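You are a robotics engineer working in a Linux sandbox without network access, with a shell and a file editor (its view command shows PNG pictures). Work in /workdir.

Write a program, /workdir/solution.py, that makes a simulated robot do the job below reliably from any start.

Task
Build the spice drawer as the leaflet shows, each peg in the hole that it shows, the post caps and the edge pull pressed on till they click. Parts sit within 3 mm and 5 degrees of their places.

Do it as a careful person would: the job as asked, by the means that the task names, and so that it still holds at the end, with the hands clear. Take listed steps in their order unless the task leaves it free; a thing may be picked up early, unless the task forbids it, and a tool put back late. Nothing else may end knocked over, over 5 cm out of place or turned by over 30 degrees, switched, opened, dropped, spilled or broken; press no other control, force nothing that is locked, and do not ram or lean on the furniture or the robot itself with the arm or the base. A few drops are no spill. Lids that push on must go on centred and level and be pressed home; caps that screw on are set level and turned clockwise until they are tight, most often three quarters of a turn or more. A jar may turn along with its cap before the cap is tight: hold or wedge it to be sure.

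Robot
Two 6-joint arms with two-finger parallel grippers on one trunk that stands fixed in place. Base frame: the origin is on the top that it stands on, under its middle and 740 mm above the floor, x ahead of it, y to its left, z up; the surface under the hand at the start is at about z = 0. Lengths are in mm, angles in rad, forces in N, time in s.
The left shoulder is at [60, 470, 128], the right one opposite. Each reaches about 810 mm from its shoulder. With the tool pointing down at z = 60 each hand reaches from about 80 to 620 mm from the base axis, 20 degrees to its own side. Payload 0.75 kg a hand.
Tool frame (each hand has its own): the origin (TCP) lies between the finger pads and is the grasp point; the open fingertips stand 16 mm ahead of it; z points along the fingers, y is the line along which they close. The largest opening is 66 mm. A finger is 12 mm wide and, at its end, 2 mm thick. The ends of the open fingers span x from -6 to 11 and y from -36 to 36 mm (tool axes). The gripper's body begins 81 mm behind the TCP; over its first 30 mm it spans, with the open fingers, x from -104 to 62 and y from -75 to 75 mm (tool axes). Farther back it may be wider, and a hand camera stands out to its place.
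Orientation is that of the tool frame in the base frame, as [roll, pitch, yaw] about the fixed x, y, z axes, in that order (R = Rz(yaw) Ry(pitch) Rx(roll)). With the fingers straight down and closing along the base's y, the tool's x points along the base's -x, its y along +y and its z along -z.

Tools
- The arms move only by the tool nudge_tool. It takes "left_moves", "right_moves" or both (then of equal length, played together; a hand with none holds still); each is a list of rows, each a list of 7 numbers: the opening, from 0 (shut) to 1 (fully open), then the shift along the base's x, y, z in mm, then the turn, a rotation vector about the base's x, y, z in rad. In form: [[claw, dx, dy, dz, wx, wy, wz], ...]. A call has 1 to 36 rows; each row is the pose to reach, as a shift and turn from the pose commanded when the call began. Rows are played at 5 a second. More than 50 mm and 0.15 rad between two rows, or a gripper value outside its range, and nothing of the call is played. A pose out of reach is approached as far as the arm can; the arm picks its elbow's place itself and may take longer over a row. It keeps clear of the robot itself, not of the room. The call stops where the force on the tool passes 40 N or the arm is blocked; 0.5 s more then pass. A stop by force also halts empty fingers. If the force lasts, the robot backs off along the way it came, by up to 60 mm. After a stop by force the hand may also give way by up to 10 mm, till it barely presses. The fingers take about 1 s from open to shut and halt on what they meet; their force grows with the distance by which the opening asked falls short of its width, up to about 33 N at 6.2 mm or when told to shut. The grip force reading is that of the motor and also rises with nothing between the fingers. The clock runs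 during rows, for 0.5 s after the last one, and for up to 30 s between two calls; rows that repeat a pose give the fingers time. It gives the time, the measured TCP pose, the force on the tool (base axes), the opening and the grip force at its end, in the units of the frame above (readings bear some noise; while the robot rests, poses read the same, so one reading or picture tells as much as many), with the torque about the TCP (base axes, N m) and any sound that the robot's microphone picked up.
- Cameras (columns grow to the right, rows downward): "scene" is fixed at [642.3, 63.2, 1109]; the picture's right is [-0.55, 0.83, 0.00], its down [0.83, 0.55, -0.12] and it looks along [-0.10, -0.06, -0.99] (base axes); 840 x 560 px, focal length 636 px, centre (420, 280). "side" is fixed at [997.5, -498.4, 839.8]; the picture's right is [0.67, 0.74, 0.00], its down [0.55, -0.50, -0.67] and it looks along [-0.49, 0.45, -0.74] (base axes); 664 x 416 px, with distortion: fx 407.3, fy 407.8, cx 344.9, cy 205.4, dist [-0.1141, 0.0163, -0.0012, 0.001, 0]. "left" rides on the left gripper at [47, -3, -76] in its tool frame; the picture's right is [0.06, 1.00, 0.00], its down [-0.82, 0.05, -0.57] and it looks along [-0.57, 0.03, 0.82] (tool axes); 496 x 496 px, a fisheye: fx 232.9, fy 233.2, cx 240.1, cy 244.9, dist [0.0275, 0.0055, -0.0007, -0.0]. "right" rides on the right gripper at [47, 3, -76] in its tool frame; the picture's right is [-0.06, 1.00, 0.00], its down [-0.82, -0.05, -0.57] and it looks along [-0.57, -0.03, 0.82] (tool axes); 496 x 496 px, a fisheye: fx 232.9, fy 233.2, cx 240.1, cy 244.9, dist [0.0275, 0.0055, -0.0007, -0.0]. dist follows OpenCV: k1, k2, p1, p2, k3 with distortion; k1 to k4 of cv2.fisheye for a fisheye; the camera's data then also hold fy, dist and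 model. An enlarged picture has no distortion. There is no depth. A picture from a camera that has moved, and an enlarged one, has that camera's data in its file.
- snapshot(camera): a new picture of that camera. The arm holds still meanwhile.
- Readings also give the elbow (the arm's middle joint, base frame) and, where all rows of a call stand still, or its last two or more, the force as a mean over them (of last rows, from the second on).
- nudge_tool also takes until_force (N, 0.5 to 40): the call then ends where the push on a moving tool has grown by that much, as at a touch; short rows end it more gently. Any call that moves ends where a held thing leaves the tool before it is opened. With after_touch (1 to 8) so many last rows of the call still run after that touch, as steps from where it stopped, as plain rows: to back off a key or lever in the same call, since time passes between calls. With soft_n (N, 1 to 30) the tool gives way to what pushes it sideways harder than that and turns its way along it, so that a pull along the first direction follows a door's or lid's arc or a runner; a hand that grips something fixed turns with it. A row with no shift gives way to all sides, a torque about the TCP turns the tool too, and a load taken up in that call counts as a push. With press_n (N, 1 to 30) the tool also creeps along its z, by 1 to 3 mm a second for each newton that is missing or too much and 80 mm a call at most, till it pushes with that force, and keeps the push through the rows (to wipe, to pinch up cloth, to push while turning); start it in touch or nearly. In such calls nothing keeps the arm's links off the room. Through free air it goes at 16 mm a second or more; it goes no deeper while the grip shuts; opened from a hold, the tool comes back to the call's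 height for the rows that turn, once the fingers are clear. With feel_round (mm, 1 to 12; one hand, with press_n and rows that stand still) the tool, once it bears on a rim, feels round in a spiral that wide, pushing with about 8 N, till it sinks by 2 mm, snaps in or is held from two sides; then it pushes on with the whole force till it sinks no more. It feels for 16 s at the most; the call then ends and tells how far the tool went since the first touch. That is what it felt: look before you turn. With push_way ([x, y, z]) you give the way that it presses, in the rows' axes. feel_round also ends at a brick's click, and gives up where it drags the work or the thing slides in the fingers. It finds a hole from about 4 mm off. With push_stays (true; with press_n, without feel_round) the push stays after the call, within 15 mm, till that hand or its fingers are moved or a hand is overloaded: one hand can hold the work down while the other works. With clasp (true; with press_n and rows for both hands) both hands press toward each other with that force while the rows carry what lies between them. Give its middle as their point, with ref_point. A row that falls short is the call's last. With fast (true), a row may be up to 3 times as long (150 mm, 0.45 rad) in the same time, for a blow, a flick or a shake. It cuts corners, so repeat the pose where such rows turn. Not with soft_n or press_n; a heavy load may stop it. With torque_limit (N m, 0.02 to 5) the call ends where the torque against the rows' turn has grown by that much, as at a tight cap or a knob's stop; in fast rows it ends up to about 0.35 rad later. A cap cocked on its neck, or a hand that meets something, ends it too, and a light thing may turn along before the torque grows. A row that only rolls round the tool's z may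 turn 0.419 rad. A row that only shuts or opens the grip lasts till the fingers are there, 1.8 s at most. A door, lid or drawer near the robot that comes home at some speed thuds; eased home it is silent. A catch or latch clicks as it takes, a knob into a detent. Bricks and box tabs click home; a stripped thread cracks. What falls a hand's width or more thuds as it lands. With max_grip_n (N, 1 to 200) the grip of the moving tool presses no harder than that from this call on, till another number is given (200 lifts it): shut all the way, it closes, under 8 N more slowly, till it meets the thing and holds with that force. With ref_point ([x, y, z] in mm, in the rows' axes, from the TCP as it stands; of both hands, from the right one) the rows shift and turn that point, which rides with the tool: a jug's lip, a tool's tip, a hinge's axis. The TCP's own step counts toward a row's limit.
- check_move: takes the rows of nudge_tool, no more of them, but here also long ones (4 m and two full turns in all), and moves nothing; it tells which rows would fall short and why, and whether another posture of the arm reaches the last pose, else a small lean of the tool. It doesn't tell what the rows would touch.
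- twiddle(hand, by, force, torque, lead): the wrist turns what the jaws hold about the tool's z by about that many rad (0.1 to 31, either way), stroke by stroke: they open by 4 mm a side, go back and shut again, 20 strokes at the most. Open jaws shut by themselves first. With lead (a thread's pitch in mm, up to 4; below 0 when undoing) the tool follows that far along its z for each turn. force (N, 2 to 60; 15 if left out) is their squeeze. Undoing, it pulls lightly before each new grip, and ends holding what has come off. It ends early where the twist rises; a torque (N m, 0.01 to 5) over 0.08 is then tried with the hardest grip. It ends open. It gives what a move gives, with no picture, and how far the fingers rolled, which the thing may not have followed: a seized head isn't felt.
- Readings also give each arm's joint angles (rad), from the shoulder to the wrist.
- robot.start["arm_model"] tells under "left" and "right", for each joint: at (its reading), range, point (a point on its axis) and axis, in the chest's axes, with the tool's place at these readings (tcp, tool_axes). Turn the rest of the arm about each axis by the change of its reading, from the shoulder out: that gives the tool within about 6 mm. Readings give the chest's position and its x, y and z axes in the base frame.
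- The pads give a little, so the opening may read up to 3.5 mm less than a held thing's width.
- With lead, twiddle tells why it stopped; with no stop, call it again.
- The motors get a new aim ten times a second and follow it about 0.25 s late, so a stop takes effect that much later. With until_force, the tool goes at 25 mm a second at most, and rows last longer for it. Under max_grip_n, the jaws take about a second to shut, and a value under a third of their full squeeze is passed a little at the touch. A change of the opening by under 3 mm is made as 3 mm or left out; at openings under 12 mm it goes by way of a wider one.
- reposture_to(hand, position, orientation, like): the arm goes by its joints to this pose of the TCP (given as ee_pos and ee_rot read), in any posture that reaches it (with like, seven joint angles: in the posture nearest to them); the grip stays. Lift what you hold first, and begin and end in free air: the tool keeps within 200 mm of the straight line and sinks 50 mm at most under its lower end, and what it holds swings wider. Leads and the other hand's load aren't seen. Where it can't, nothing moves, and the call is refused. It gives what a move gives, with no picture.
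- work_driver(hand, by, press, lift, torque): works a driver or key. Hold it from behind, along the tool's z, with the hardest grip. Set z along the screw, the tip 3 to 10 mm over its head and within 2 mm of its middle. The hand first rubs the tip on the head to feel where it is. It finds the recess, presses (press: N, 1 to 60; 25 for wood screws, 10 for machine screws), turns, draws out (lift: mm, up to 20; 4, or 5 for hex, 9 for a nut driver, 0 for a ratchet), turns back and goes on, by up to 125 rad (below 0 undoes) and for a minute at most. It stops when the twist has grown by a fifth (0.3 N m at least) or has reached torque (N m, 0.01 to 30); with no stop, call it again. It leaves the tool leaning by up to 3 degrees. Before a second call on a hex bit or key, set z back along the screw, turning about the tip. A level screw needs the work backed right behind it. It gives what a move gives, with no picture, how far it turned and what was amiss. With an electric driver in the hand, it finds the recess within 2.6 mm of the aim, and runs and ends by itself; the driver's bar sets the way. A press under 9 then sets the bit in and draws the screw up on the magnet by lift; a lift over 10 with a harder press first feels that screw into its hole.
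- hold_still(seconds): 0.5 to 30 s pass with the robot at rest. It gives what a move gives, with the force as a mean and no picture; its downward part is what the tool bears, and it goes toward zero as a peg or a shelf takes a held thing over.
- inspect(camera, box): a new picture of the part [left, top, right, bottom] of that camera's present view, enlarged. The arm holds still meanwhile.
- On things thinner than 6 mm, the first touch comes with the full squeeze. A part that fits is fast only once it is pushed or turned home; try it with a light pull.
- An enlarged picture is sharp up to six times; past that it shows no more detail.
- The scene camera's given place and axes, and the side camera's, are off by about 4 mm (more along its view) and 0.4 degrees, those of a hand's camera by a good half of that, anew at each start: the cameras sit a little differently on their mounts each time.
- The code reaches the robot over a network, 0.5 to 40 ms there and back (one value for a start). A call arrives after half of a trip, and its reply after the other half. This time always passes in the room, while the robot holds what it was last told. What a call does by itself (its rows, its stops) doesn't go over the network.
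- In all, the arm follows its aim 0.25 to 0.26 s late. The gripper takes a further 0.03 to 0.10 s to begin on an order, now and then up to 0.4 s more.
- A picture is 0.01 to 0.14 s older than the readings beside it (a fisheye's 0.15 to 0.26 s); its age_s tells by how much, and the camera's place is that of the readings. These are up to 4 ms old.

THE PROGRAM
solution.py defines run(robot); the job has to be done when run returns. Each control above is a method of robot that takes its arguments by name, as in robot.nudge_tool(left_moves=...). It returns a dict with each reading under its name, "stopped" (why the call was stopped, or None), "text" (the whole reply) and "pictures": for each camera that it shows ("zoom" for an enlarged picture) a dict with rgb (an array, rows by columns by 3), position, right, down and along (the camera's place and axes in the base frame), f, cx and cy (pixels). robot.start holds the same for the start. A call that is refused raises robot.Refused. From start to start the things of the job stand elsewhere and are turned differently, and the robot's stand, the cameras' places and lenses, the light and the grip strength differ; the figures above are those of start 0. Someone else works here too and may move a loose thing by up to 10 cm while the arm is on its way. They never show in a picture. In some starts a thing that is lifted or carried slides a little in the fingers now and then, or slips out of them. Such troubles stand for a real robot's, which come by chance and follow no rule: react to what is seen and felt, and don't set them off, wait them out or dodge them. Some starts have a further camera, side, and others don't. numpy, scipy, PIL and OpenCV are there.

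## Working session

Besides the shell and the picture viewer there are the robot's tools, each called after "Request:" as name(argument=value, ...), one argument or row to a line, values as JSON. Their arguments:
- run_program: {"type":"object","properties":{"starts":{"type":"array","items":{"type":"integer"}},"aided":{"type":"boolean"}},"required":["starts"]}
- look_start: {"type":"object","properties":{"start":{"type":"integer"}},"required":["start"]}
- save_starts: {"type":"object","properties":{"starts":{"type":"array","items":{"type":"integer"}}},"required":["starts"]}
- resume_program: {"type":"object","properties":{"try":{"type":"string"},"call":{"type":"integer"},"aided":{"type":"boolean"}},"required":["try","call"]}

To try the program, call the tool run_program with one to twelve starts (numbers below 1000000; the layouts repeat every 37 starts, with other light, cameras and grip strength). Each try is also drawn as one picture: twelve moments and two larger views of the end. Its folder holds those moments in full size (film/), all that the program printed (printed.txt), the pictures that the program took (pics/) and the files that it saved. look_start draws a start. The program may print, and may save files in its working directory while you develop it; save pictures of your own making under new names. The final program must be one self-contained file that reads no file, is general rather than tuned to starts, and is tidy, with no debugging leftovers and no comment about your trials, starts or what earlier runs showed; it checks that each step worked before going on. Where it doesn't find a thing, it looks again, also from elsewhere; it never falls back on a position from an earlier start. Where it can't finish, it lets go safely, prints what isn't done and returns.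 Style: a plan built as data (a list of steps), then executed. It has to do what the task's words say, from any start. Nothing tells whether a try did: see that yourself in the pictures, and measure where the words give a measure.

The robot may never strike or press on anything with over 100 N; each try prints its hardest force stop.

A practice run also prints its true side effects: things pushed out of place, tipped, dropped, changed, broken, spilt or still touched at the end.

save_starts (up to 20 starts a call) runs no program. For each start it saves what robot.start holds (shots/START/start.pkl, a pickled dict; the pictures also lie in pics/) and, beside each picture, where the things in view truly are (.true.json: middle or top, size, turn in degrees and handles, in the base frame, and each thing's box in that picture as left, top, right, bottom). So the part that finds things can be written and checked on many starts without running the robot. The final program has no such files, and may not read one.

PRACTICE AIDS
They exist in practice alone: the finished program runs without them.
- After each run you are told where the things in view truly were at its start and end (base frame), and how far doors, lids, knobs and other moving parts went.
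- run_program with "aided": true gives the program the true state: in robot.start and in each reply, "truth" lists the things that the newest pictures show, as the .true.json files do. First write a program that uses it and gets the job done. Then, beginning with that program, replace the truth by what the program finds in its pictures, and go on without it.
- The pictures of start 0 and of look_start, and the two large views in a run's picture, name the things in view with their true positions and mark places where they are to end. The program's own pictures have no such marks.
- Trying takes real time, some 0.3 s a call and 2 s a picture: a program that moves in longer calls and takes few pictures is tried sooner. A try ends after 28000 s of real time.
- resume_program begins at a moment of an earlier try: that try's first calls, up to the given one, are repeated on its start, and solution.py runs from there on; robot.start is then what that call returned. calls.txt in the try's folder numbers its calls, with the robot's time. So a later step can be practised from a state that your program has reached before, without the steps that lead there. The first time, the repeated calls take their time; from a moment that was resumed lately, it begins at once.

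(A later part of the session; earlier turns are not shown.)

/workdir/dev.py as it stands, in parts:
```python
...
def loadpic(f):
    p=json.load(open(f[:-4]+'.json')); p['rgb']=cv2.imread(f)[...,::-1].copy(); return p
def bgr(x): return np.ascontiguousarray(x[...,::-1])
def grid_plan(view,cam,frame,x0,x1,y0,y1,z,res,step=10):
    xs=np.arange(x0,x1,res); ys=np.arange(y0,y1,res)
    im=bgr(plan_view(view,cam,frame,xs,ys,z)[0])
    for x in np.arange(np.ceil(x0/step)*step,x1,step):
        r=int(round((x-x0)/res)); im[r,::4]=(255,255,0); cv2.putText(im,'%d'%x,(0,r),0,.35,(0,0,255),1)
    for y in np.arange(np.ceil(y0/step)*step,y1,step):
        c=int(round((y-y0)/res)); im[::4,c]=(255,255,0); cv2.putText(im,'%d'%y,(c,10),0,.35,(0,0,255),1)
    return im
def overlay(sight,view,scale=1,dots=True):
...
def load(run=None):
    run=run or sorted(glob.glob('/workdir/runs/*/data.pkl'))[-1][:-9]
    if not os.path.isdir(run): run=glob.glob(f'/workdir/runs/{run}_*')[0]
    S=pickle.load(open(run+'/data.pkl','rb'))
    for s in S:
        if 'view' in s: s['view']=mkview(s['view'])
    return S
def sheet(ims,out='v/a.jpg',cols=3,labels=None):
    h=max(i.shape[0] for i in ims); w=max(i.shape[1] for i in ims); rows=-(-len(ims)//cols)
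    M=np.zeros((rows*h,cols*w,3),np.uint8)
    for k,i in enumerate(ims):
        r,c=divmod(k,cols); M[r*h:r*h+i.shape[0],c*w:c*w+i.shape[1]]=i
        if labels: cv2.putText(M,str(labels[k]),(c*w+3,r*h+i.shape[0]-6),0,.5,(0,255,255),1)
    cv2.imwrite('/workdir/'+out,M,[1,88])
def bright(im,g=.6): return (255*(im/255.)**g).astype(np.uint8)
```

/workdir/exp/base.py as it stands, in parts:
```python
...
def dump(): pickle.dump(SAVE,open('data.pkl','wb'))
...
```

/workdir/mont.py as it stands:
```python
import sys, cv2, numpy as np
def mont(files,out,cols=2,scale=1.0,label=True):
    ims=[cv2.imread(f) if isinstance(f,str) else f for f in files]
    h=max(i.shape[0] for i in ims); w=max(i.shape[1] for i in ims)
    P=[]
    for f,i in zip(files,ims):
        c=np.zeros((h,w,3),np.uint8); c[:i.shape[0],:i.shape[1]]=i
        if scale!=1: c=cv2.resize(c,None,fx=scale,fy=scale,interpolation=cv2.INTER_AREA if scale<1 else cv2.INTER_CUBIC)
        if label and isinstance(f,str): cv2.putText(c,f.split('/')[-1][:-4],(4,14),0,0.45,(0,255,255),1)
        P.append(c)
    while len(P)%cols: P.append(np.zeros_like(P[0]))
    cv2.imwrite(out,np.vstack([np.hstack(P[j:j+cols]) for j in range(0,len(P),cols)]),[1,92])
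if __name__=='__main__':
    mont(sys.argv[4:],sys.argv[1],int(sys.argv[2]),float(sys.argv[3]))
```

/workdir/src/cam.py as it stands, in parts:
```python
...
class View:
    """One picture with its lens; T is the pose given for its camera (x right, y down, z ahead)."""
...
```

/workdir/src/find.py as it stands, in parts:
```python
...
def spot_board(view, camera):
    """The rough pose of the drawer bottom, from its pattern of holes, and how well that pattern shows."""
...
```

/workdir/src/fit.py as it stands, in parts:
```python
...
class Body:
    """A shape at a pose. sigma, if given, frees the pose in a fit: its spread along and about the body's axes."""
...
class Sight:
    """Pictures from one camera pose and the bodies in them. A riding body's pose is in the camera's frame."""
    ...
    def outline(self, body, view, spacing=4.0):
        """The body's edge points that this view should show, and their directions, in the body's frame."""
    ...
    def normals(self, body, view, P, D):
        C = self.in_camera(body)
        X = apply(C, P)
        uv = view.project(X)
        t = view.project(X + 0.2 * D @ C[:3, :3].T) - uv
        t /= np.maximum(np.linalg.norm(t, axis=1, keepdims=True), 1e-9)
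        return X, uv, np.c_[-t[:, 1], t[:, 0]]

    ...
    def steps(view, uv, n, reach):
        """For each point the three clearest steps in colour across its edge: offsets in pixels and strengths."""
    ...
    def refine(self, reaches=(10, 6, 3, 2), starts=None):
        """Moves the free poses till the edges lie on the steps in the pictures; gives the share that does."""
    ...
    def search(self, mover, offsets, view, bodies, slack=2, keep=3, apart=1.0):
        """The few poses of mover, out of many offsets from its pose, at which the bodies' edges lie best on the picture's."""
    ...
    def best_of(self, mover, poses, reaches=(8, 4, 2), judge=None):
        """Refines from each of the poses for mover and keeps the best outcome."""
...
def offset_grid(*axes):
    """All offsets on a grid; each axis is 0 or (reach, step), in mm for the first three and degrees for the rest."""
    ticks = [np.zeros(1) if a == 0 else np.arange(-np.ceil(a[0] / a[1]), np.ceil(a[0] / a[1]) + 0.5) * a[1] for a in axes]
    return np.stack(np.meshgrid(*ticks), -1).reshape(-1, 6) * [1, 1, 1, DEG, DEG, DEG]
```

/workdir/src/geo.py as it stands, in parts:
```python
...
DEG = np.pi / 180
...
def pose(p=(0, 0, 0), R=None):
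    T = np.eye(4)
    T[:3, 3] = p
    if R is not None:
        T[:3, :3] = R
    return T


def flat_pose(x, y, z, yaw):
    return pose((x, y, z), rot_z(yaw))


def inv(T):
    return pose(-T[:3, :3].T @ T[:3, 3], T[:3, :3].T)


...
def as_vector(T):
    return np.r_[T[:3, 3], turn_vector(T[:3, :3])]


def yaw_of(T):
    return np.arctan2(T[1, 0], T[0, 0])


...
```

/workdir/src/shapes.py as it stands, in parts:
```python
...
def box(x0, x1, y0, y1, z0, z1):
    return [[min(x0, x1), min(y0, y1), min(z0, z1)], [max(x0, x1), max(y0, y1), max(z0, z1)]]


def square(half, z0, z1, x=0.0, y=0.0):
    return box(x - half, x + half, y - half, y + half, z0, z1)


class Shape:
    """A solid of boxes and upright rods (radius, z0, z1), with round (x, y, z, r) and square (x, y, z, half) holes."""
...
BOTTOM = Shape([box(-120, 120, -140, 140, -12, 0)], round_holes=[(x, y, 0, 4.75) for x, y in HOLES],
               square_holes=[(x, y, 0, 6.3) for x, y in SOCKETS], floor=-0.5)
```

Request:
run_program(
  starts=[2],
)

```text
start 2: the program ran to its end; ended at 160 s after 106 calls; force stops 0; side effects: none; picture: runs/015_start2/film.png
truly, at the start (base frame, mm): drawer bottom middle [504.0, 0.0, 11.0], turned 94.0 degrees; corner post middle [410.0, 194.0, 52.0], turned 90.0 degrees; corner post middle [410.0, 248.0, 52.0], turned 90.0 degrees; corner post middle [410.0, 302.0, 52.0], turned 90.0 degrees; corner post middle [410.0, 356.0, 52.0], turned 90.0 degrees; jar peg middle [666.0, 59.0, 34.0], turned -40.0 degrees; jar peg middle [480.0, 248.0, 41.0], turned 90.0 degrees; jar peg middle [480.0, 302.0, 41.0], turned 90.0 degrees; jar peg middle [258.0, 272.0, 34.0], turned -9.0 degrees; short divider middle [625.0, -410.0, 36.0], turned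 90.0 degrees; short divider middle [625.0, -260.0, 36.0], turned 90.0 degrees; long divider middle [572.0, -335.0, 36.0], turned 90.0 degrees; plain side panel middle [525.0, -335.0, 44.0], turned 90.0 degrees; ribbed side panel middle [477.0, -335.0, 44.0], turned 90.0 degrees; back panel middle [427.0, -335.0, 44.0], turned 90.0 degrees; oak front panel middle [372.0, -335.0, 44.0], turned 90.0 degrees
truly, at the end (base frame, mm): drawer bottom middle [504.0, 0.0, 11.0], turned 94.0 degrees; corner post middle [405.0, 195.0, 52.0], turned 90.0 degrees; corner post middle [406.0, 249.0, 52.0], turned 90.0 degrees; corner post middle [406.0, 303.0, 52.0], turned 90.0 degrees; corner post middle [413.0, 355.0, 66.0], turned 91.0 degrees; jar peg middle [666.0, 59.0, 34.0], turned -40.0 degrees; jar peg middle [476.0, 249.0, 41.0], turned 90.0 degrees; jar peg middle [476.0, 302.0, 41.0], turned 77.0 degrees; jar peg middle [258.0, 272.0, 34.0], turned -9.0 degrees; short divider middle [625.0, -410.0, 36.0], turned 90.0 degrees; short divider middle [625.0, -260.0, 36.0], turned 90.0 degrees; long divider middle [572.0, -335.0, 36.0], turned 90.0 degrees; plain side panel middle [525.0, -335.0, 44.0], turned 90.0 degrees; ribbed side panel middle [477.0, -335.0, 44.0], turned 90.0 degrees; back panel middle [427.0, -335.0, 44.0], turned 90.0 degrees; oak front panel middle [372.0, -335.0, 44.0], turned 90.0 degrees
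```

```bash
cd /workdir && tail -12 $(./last)log.txt | tr -s ' '; cat > /tmp/a.py <<'E'
from dev import *
S=load()
G=[s for s in S if 'view' in s and s['tag'] in ('pullprez','pullz','capprez','capz','postz','postendz','pegz','pegendz','post','peg','cap','pull')]
sheet([bright(bgr(s['view'].rgb),.8) for s in G],cols=4,labels=[s['tag'] for s in G])
G=[s for s in S if s['tag'].endswith('up')]
sheet([bright(bgr(s['view'].rgb),.7)[::1,140:700] for s in G],'v/b.jpg',cols=4,labels=[s['tag'] for s in G])
E
./py /tmp/a.py
```

```text
pull t 25.1 tool [615.59 271.21 38.91] aim-q [ 0.97 1.98 -6.72 1.57 -6.15 1.83] F [-2.0, 0.4, 7.1] [0.08, 0.34, -0.06] w 65.9 
shut t 26.7 tool [619.08 272.35 39.08] aim-q [-2.08 0.79 -4.73 2.7 6.99 -1.95] F [2.2, -0.1, 8.0] [0.11, 0.09, 0.09] w 40.3 
lifted t 29.8 tool [605.35 274.87 136.51] aim-q [ -3.89 11.25 -83.28 -9.73 44.46 -23.84] F [4.3, -0.2, -1.1] [-0.02, -0.07, -0.03] w 40.3 
cap t 61.9 tool [542.72 354.44 38.69] aim-q [ 0.21 2.94 -0.86 -1.03 -6.37 5.69] F [-2.5, 1.4, 9.4] [0.06, 0.27, -0.01] w 50.6 
shut t 63.1 tool [541.9 353.34 38.53] aim-q [ -0.48 0.98 -0.83 6.96 -11.63 -0.24] F [-3.1, 1.2, 10.9] [0.12, 0.3, -0.01] w 27.5 
lifted t 66.2 tool [543.48 354.02 166.03] aim-q [ -3.3 -39.65 -8.9 -1.63 -4.59 -5.99] F [0.1, 0.2, -1.7] [-0.06, -0.07, -0.04] w 27.5 
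post t 96.4 tool [409.77 354.92 90.64] aim-q [ 1.51 1.04 0.18 -11.27 -1.92 9.64] F [1.0, 0.4, 1.0] [-0.02, 0.08, -0.03] w 43.7 
shut t 97.6 tool [409.26 354.21 89.51] aim-q [ 2.1 -2.46 -1.1 -8.02 -2.8 6.96] F [0.6, -1.3, 2.4] [0.05, -0.03, -0.04] w 21.0 
lifted t 100.7 tool [408.59 354.5 218.26] aim-q [ -0.26 -24.2 -21.03 -3.12 1.95 -8.98] F [0.1, -0.2, -2.9] [-0.06, -0.03, -0.02] w 21.0 
peg t 126.4 tool [481.18 299.75 63.75] aim-q [ 4.06 -8.78 1.89 -9.35 -3.4 -0.4 ] F [0.7, -1.5, 0.9] [0.03, 0.06, -0.03] w 39.9 
shut t 127.5 tool [480.17 299.64 62.73] aim-q [ 4.62 -9.83 -0.04 -9.96 -4.47 0.35] F [-0.8, 0.3, 0.9] [-0.03, 0.08, -0.04] w 16.4 
lifted t 130.7 tool [481.04 299.73 189.51] aim-q [ -1.33 -32.07 -17.33 -2.46 1.23 -1.72] F [1.0, 0.3, -1.7] [-0.02, 0.02, -0.06] w 16.4 
```

View /workdir/v/a.jpg

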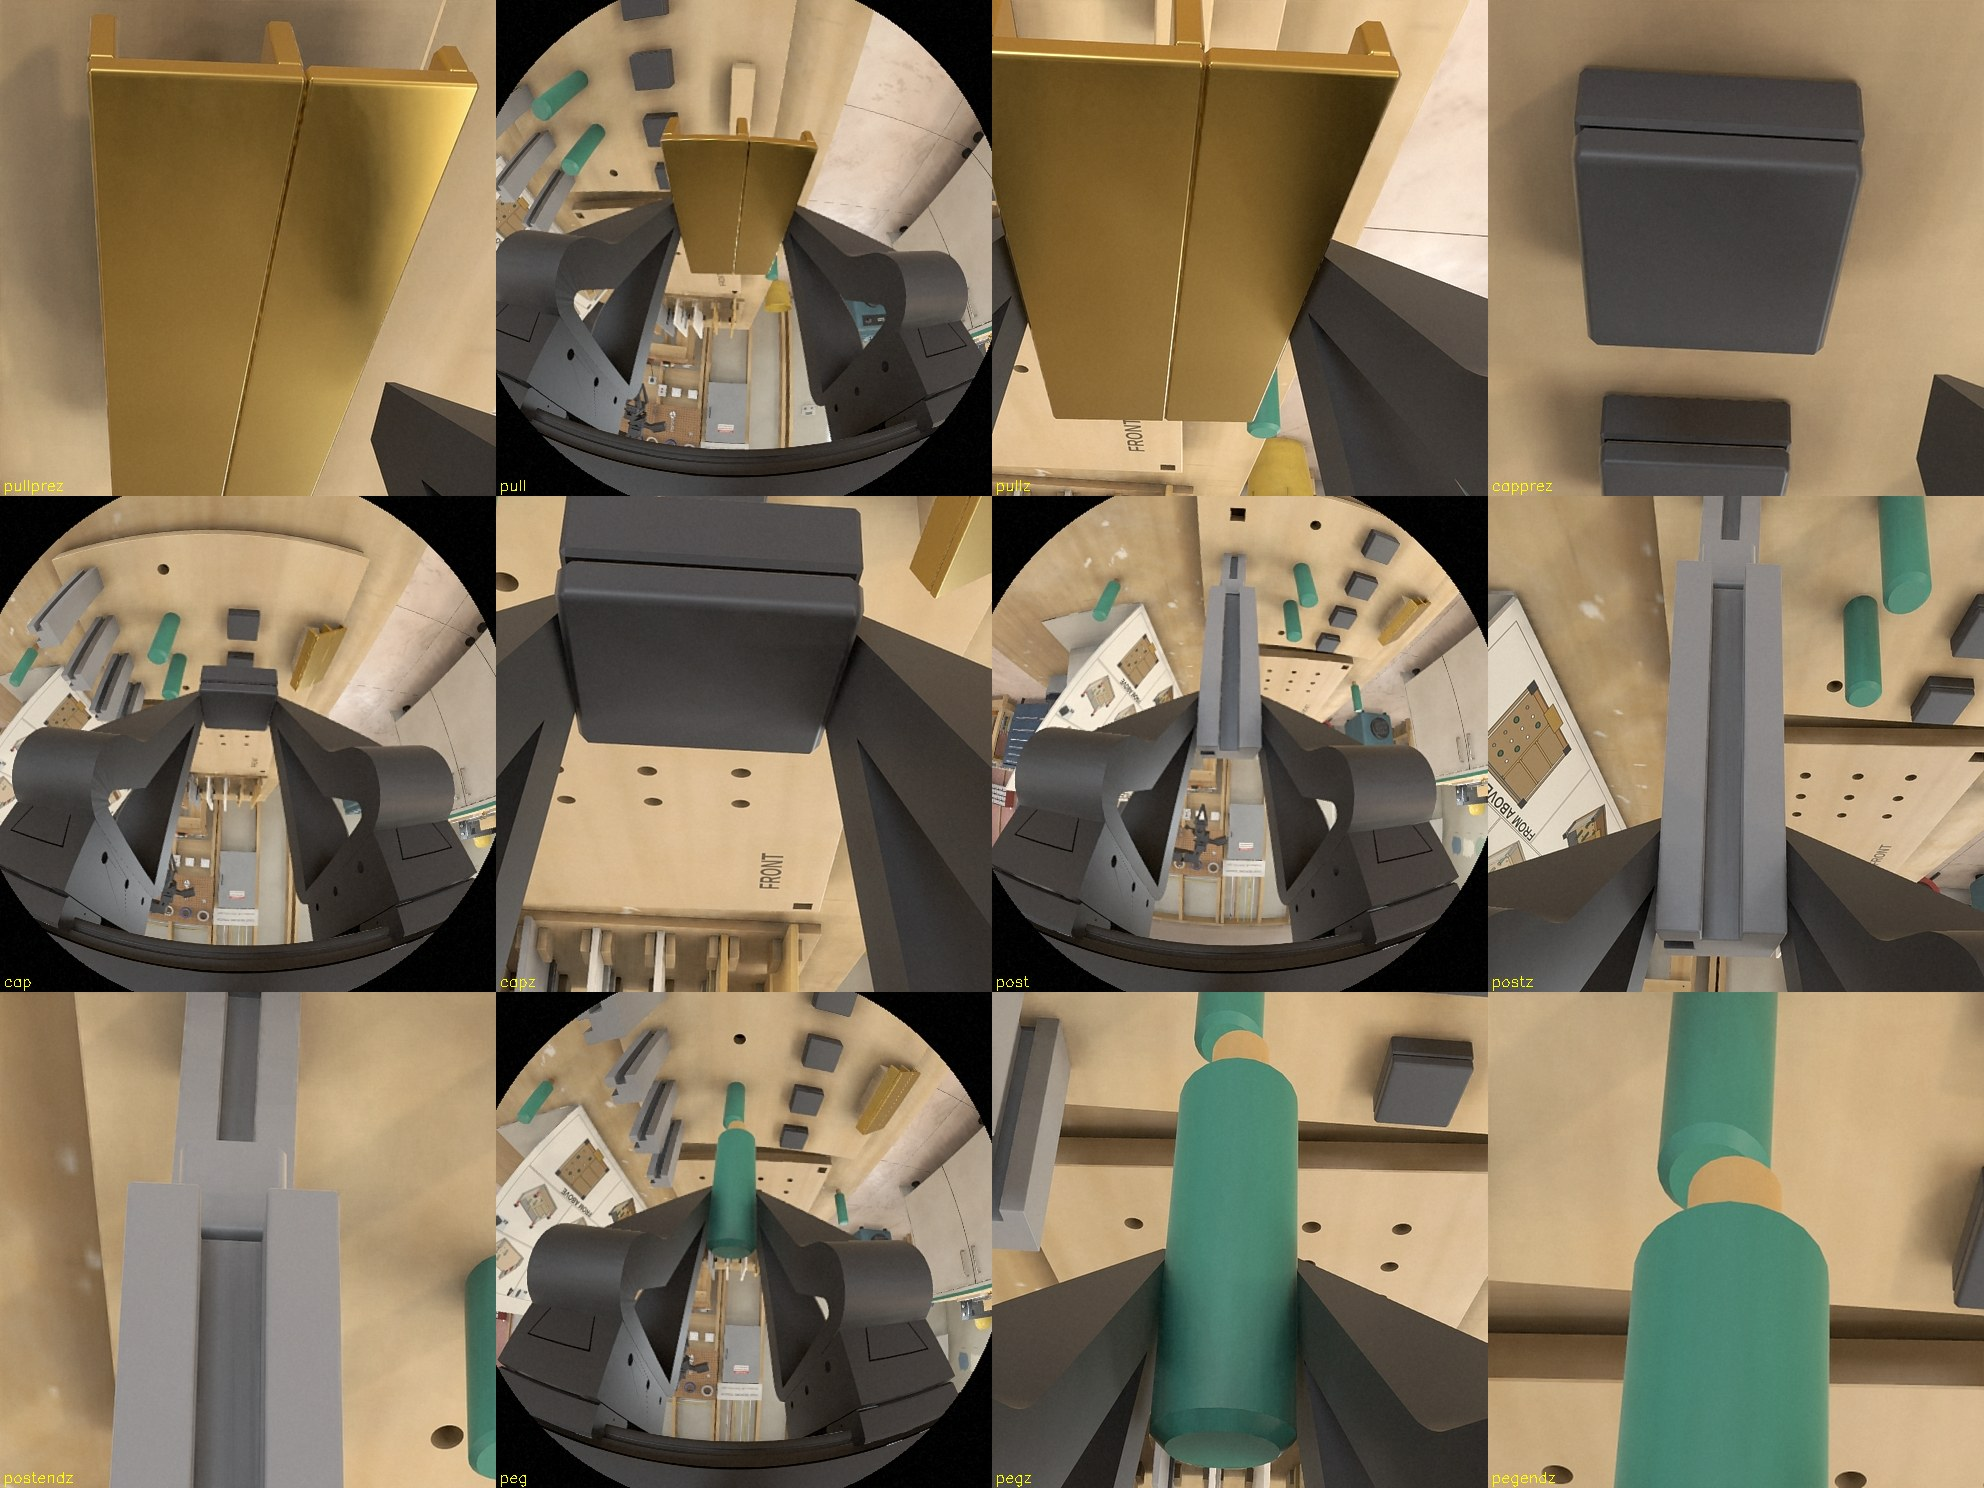

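View /workdir/v/b.jpg

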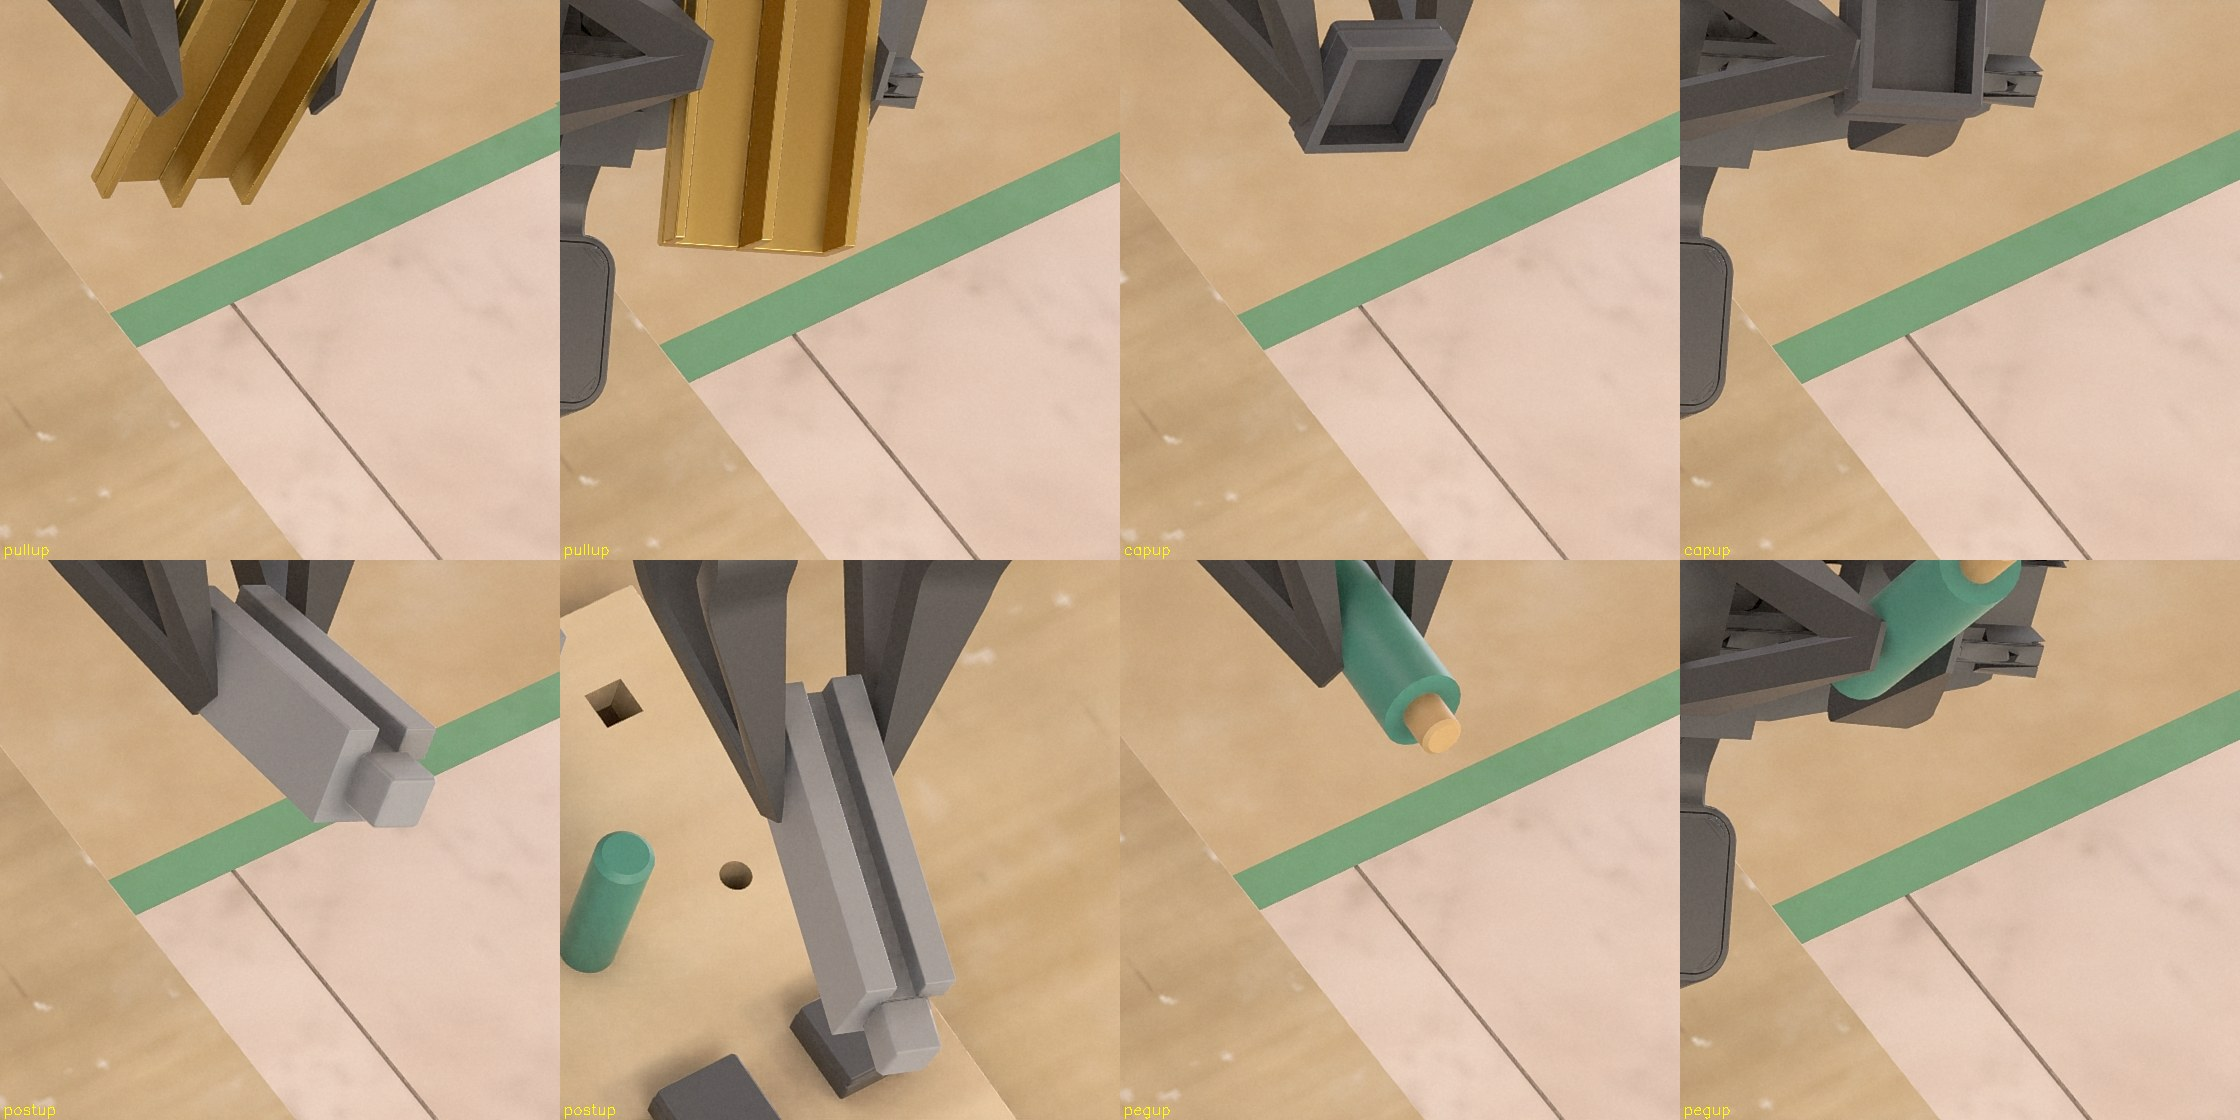

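```bash
cd /workdir && cat >> dev.py <<'E'
def fit_params(make,p0,sights,iters=3,sig=1.0,reach=4):
    """make(p)->Shape; sights: list of (Sight, body). Coordinate-free Gauss-Newton over shape params by score sampling."""
    p=np.array(p0,float)
    def score(p,ref=False):
        sh=make(*p); tot=0
        for S,b in sights:
            b.shape=sh
            if ref: S.refine((reach,2))
            for v in S.views:
                P,D=S.outline(b,v,2.0)
                if len(P):
                    pl,st=S.steps(v,*S.normals(b,v,P,D)[1:],3)
                    tot+=(np.clip(st/.1,0,1)*np.exp(-(pl/1.2)**2)).max(1).mean()
        return tot
    for it in range(iters):
        score(p,True)
        for k in range(len(p)):
            ds=np.arange(-10,11)*sig/10/(1+it); sc=[score(p+np.eye(len(p))[k]*d) for d in ds]
            p[k]+=ds[np.argmax(np.convolve(sc,[.25,.5,.25],'same'))]
        print(p,score(p,True))
    return p
E
cat > /tmp/a.py <<'E'
from dev import *
S=load('015'); g=lambda t:[s for s in S if s['tag']==t]
def post(w=22,gw=7,gd=6,t=12,tl=14,h=80):
    a=w/2; g=gw/2; d=a-gd
    return Shape([box(-d,a,-a,d,0,h),box(-a,-d,-a,-g,0,h),box(-a,-g,g,a,0,h) if g<d else box(-a,-d,g,a,0,h),box(g,a,d,a,0,h),square(t/2,-tl,0)],spacing=.5)
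def peg(r=9,h=55,pr=4.5,pl=12): return Shape(rods=[(r,0,h-1.5),(pr,-pl,0)],spacing=.5)
ims=[]
for name,mk,P in (('post',post,(411.5,354.1,19)),('peg',peg,(481.5,300.1,19))):
    G=g(name+'grip')[0]; H=inv(G['cam'])@pose(P)
    b=Body(mk(),H,[3,3,3,3,3,3],pivot=(0,0,40)); b.riding=True
    V=[g(name+k)[0]['view'] for k in ('','z','endz')]
    cam=Body(None,np.eye(4)); Sg=Sight(V[:1],cam,[b]); Sg.refine((8,5,3)); Sg.views=V[1:2]; print(Sg.refine((10,6,3,2)))
    Sg.views=V[1:]; print(Sg.refine((6,3,2)), as_vector(inv(H)@b.T))
    ims+=[overlay(Sg,v) for v in V[1:]]
    ups=[]
    for U in g(name+'up'):
        c=Body(None,U['cam']); bb=Body(mk(),U['tool']@inv(G['tool'])@G['cam']@b.T,[8,8,4,4,4,4]); Su=Sight([U['view']],c,[bb])
        print(Su.best_of(bb,Su.search(bb,offset_grid((8,1),(8,1),(8,1),0,0,0),U['view'],[bb],slack=4),(10,6,3,2))); ims.append(overlay(Su,U['view'])[:496,200:696]); ups.append((Su,bb))
    if name=='post': fit_params(lambda gw,gd,t,tl,h:post(22,gw,gd,t,tl,h),(7,6,12,14,80),[(Sg,b)]+ups)
    else: fit_params(lambda h,pr,pl:peg(9,h,pr,pl),(55,4.5,12),[(Sg,b)]+ups[:1])
sheet(ims,cols=4)
E
./py /tmp/a.py
```

```text
0.41035228979889393
0.5394414659968922 [-4.47  0.28  0.48 -0.    0.04 -0.01]
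0.698328294611187
0.8157052542392189
[ 7.   6.2 11.1 13.8 80. ] 3.0382721944722464
[ 7.    6.1  11.15 13.8  80.  ] 3.042748507251911
[ 7.    6.1  11.18 13.8  80.03] 3.0480563560806964
0.5183217606393821
0.6660402295131349 [-1.57  1.32  2.6  -0.08  0.    0.02]
0.7072295355292965
0.78899538309564
[55.2  4.5 12. ] 1.9998097882257997
[55.35  4.5  11.95] 2.058456862575184
[55.45  4.5  11.92] 2.1119108376348548
```

View /workdir/v/a.jpg

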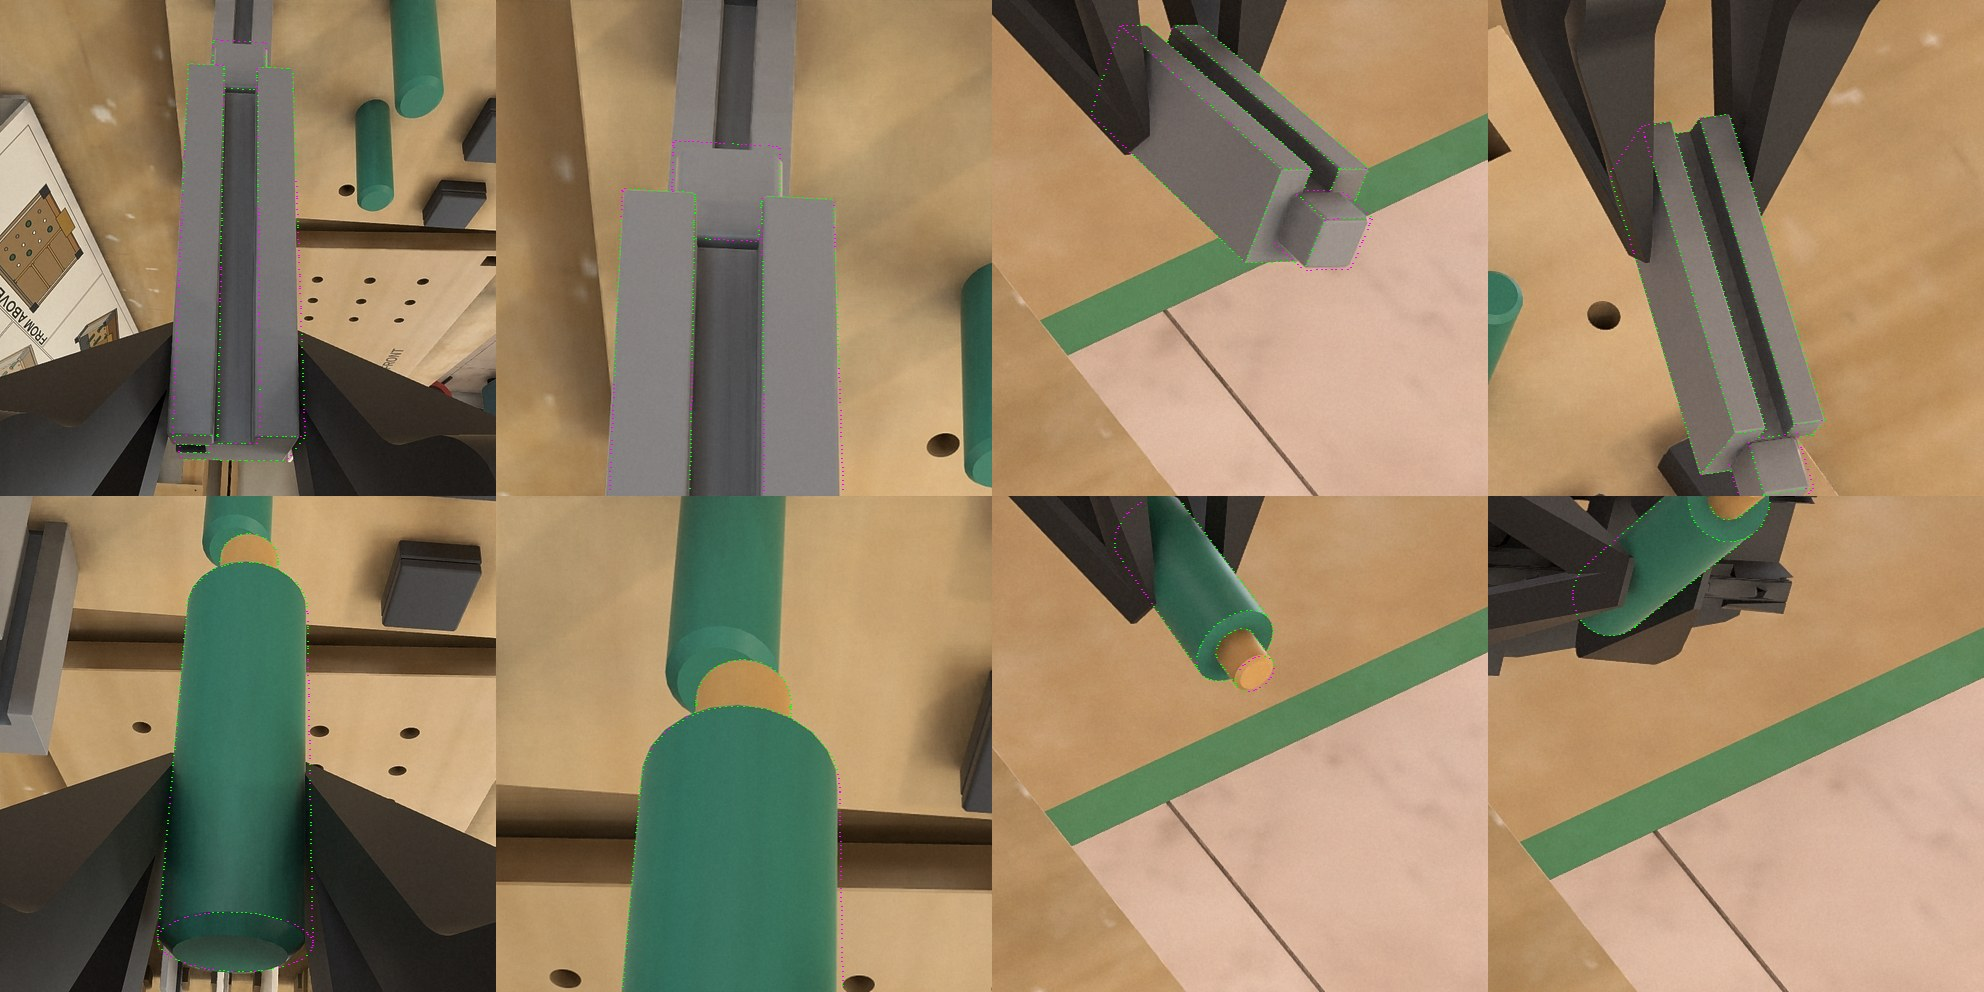

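```bash
cd /workdir && cat > /tmp/a.py <<'E'
from dev import *
S=load('015'); g=lambda t:[s for s in S if s['tag']==t]
def cap(o=28,i=23,d=7,t=5):
    o/=2; i/=2
    return Shape([square(o,0,t),box(-o,o,-o,-i,-d,0),box(-o,o,i,o,-d,0),box(-o,-i,-i,i,-d,0),box(i,o,-i,i,-d,0)],spacing=.5)
def pull(L=70,c=16.6,th=2.5,d=9,t=2.5,x1=31,ld=4):
    L/=2; c/=2
    return Shape([box(-c-th,x1,-L,L,0,t),box(-c-th,-c,-L,L,-d,0),box(c,c+th,-L,L,-d,0),box(x1-th,x1,-L,L,-ld,0)],spacing=.5)
ims=[]
for name,mk,P in (('cap',cap,(540,354.1,27)),('pull',pull,(607,273,30))):
    G=g(name+'grip')[0]; H=inv(G['cam'])@pose(P)
    b=Body(mk(),H,[3,3,3,3,3,3]); b.riding=True
    V=[g(name+k)[0]['view'] for k in ('','z')]
    cam=Body(None,np.eye(4)); Sg=Sight(V[:1],cam,[b]); print(Sg.best_of(b,Sg.search(b,offset_grid((8,1),(8,1),(8,1),0,0,0),V[0],[b],slack=2)))
    Sg.views=V[1:2]; print(Sg.refine((10,6,3,2)),as_vector(inv(H)@b.T))
    ups=[]
    for U in g(name+'up'):
        c=Body(None,U['cam']); bb=Body(mk(),U['tool']@inv(G['tool'])@G['cam']@b.T,[8,8,4,4,4,4]); Su=Sight([U['view']],c,[bb])
        print(Su.best_of(bb,Su.search(bb,offset_grid((8,1),(8,1),(8,1),0,0,0),U['view'],[bb],slack=4),(10,6,3,2))); ups.append((Su,bb))
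    if name=='cap': fit_params(cap,(28,23,7,5),[(Sg,b)]+ups,4,2)
    else: fit_params(pull,(70,16.6,2.5,9,2.5,31,4),[(Sg,b)]+ups,4,2)
    ims+=[overlay(Sg,V[1])]+[bright(overlay(Su,Su.views[0]))[:496,150:646] for Su,_ in ups]
sheet(ims,cols=3)
E
./py /tmp/a.py
```

```text
0.8868208182839112
0.772666011095706 [ 1.19  1.08  0.63  0.    0.01 -0.03]
0.7709894966359121
0.6319560048920084
[28. 23.  7.  5.] 2.0527875744656847
[28. 23.  7.  5.] 2.0549311312257172
[27.93 23.    7.    5.  ] 2.1145942537158735
[27.93 23.    7.    5.  ] 2.113300010850111
0.7045952836132656
0.5991213856001193 [ 1.79  5.45  6.   -0.01  0.01 -0.  ]
0.6023805017644978
0.7163470625671042
[70.  16.6  2.5  9.   2.5 31.   2.2] 1.9239357824405943
[70.  16.6  2.5  9.   2.5 31.   2.2] 1.9222903930334692
[70.   16.6   2.57  9.    2.5  31.    2.13] 1.9292974571660175
[70.   16.6   2.57  9.    2.55 31.    2.03] 1.9471728663284167
```

View /workdir/v/a.jpg

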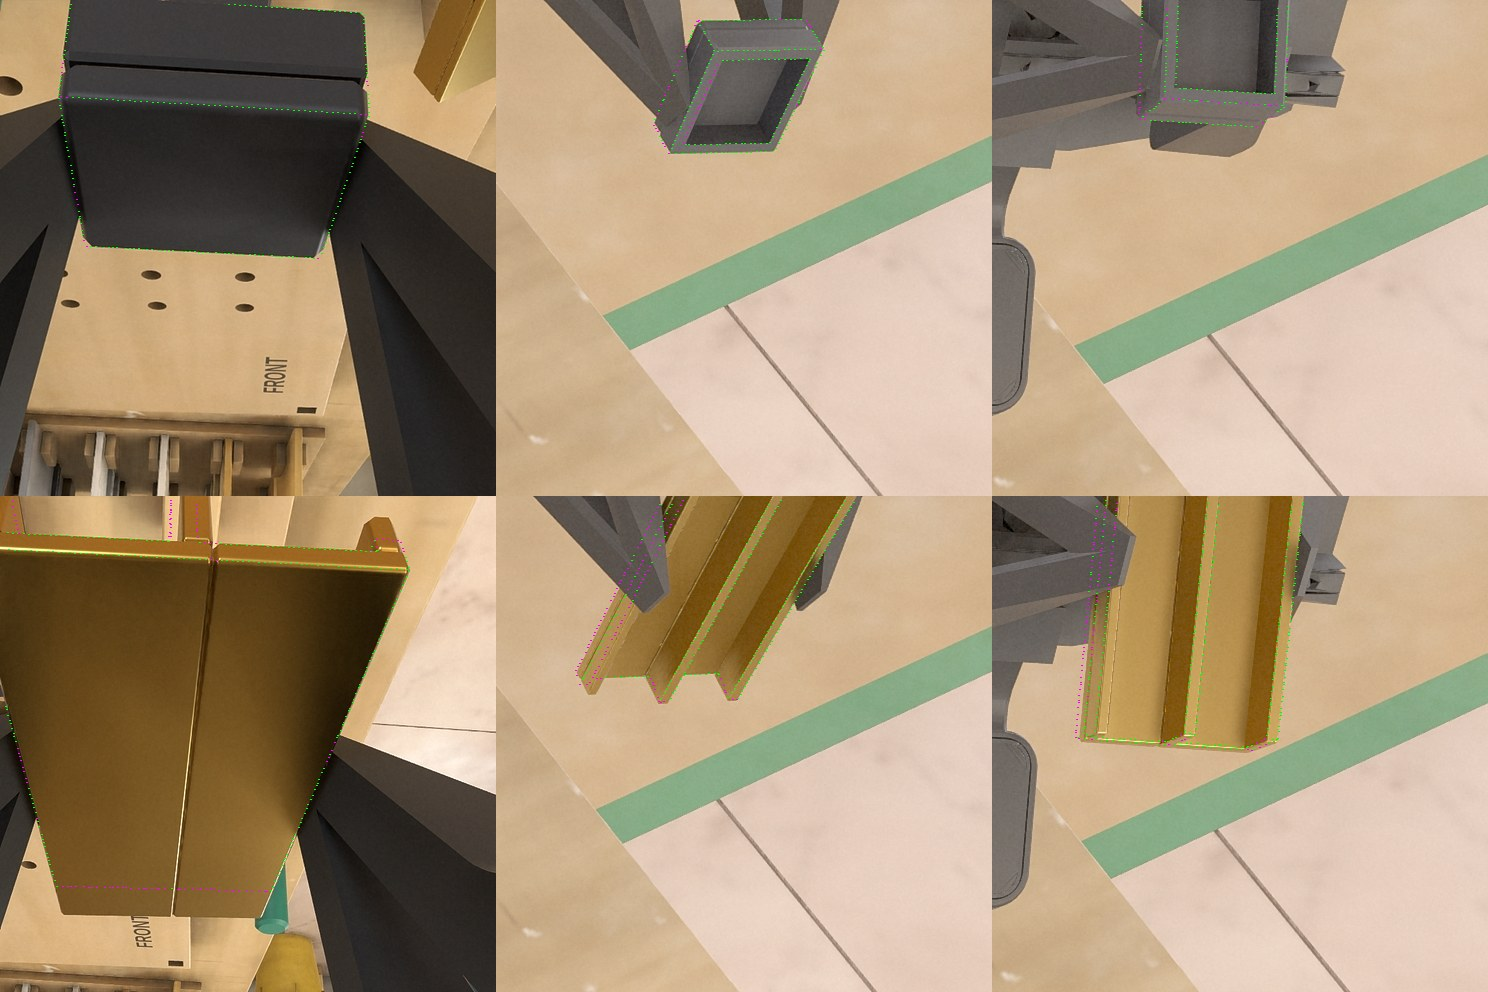

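```bash
cd /workdir && cat > /tmp/a.py <<'E'
from dev import *
Z={k:View(loadpic('runs/003_start5/pics/%03d_zoom.png'%k)) for k in range(3,18)}
sc=View(loadpic('runs/003_start5/pics/002_scene.png'))
B,_=spot_board(sc,sc.T); cam=Body(None,sc.T,[4,4,8,.4,.4,.4]); b=Body(BOTTOM,B,[20,20,.01,.01,.01,5])
Sight([sc],Body(None,sc.T),[b]).refine((5,3)); print(Sight([Z[12]],cam,[b]).refine((12,6,3,2)),b.T[:3,3],yaw_of(b.T)/DEG)
W=b.T@inv(flat_pose(499,-16,22,3*DEG))   # true base frame in my world
pickle.dump((cam.T,W),open('v/cal5.pkl','wb'))
a=grid_plan(Z[14],cam.T,W,515,650,170,380,33,.2,10)
t=grid_plan(Z[11],cam.T,W,380,660,150,410,19,.4,20)
o=grid_plan(Z[15],cam.T,W,355,440,-420,-200,79,.15,10)
r=grid_plan(Z[17],cam.T,W,555,640,-450,-230,63,.15,10)
s=grid_plan(Z[16],cam.T,W,415,500,-450,-230,63,.15,10)
sheet([a,t],cols=2); sheet([o,s,r],'v/b.jpg',cols=1)
E
./py /tmp/a.py
```

```text
0.9436627747220392 [501.89 -22.6   22.  ] 3.7717729695260487
```

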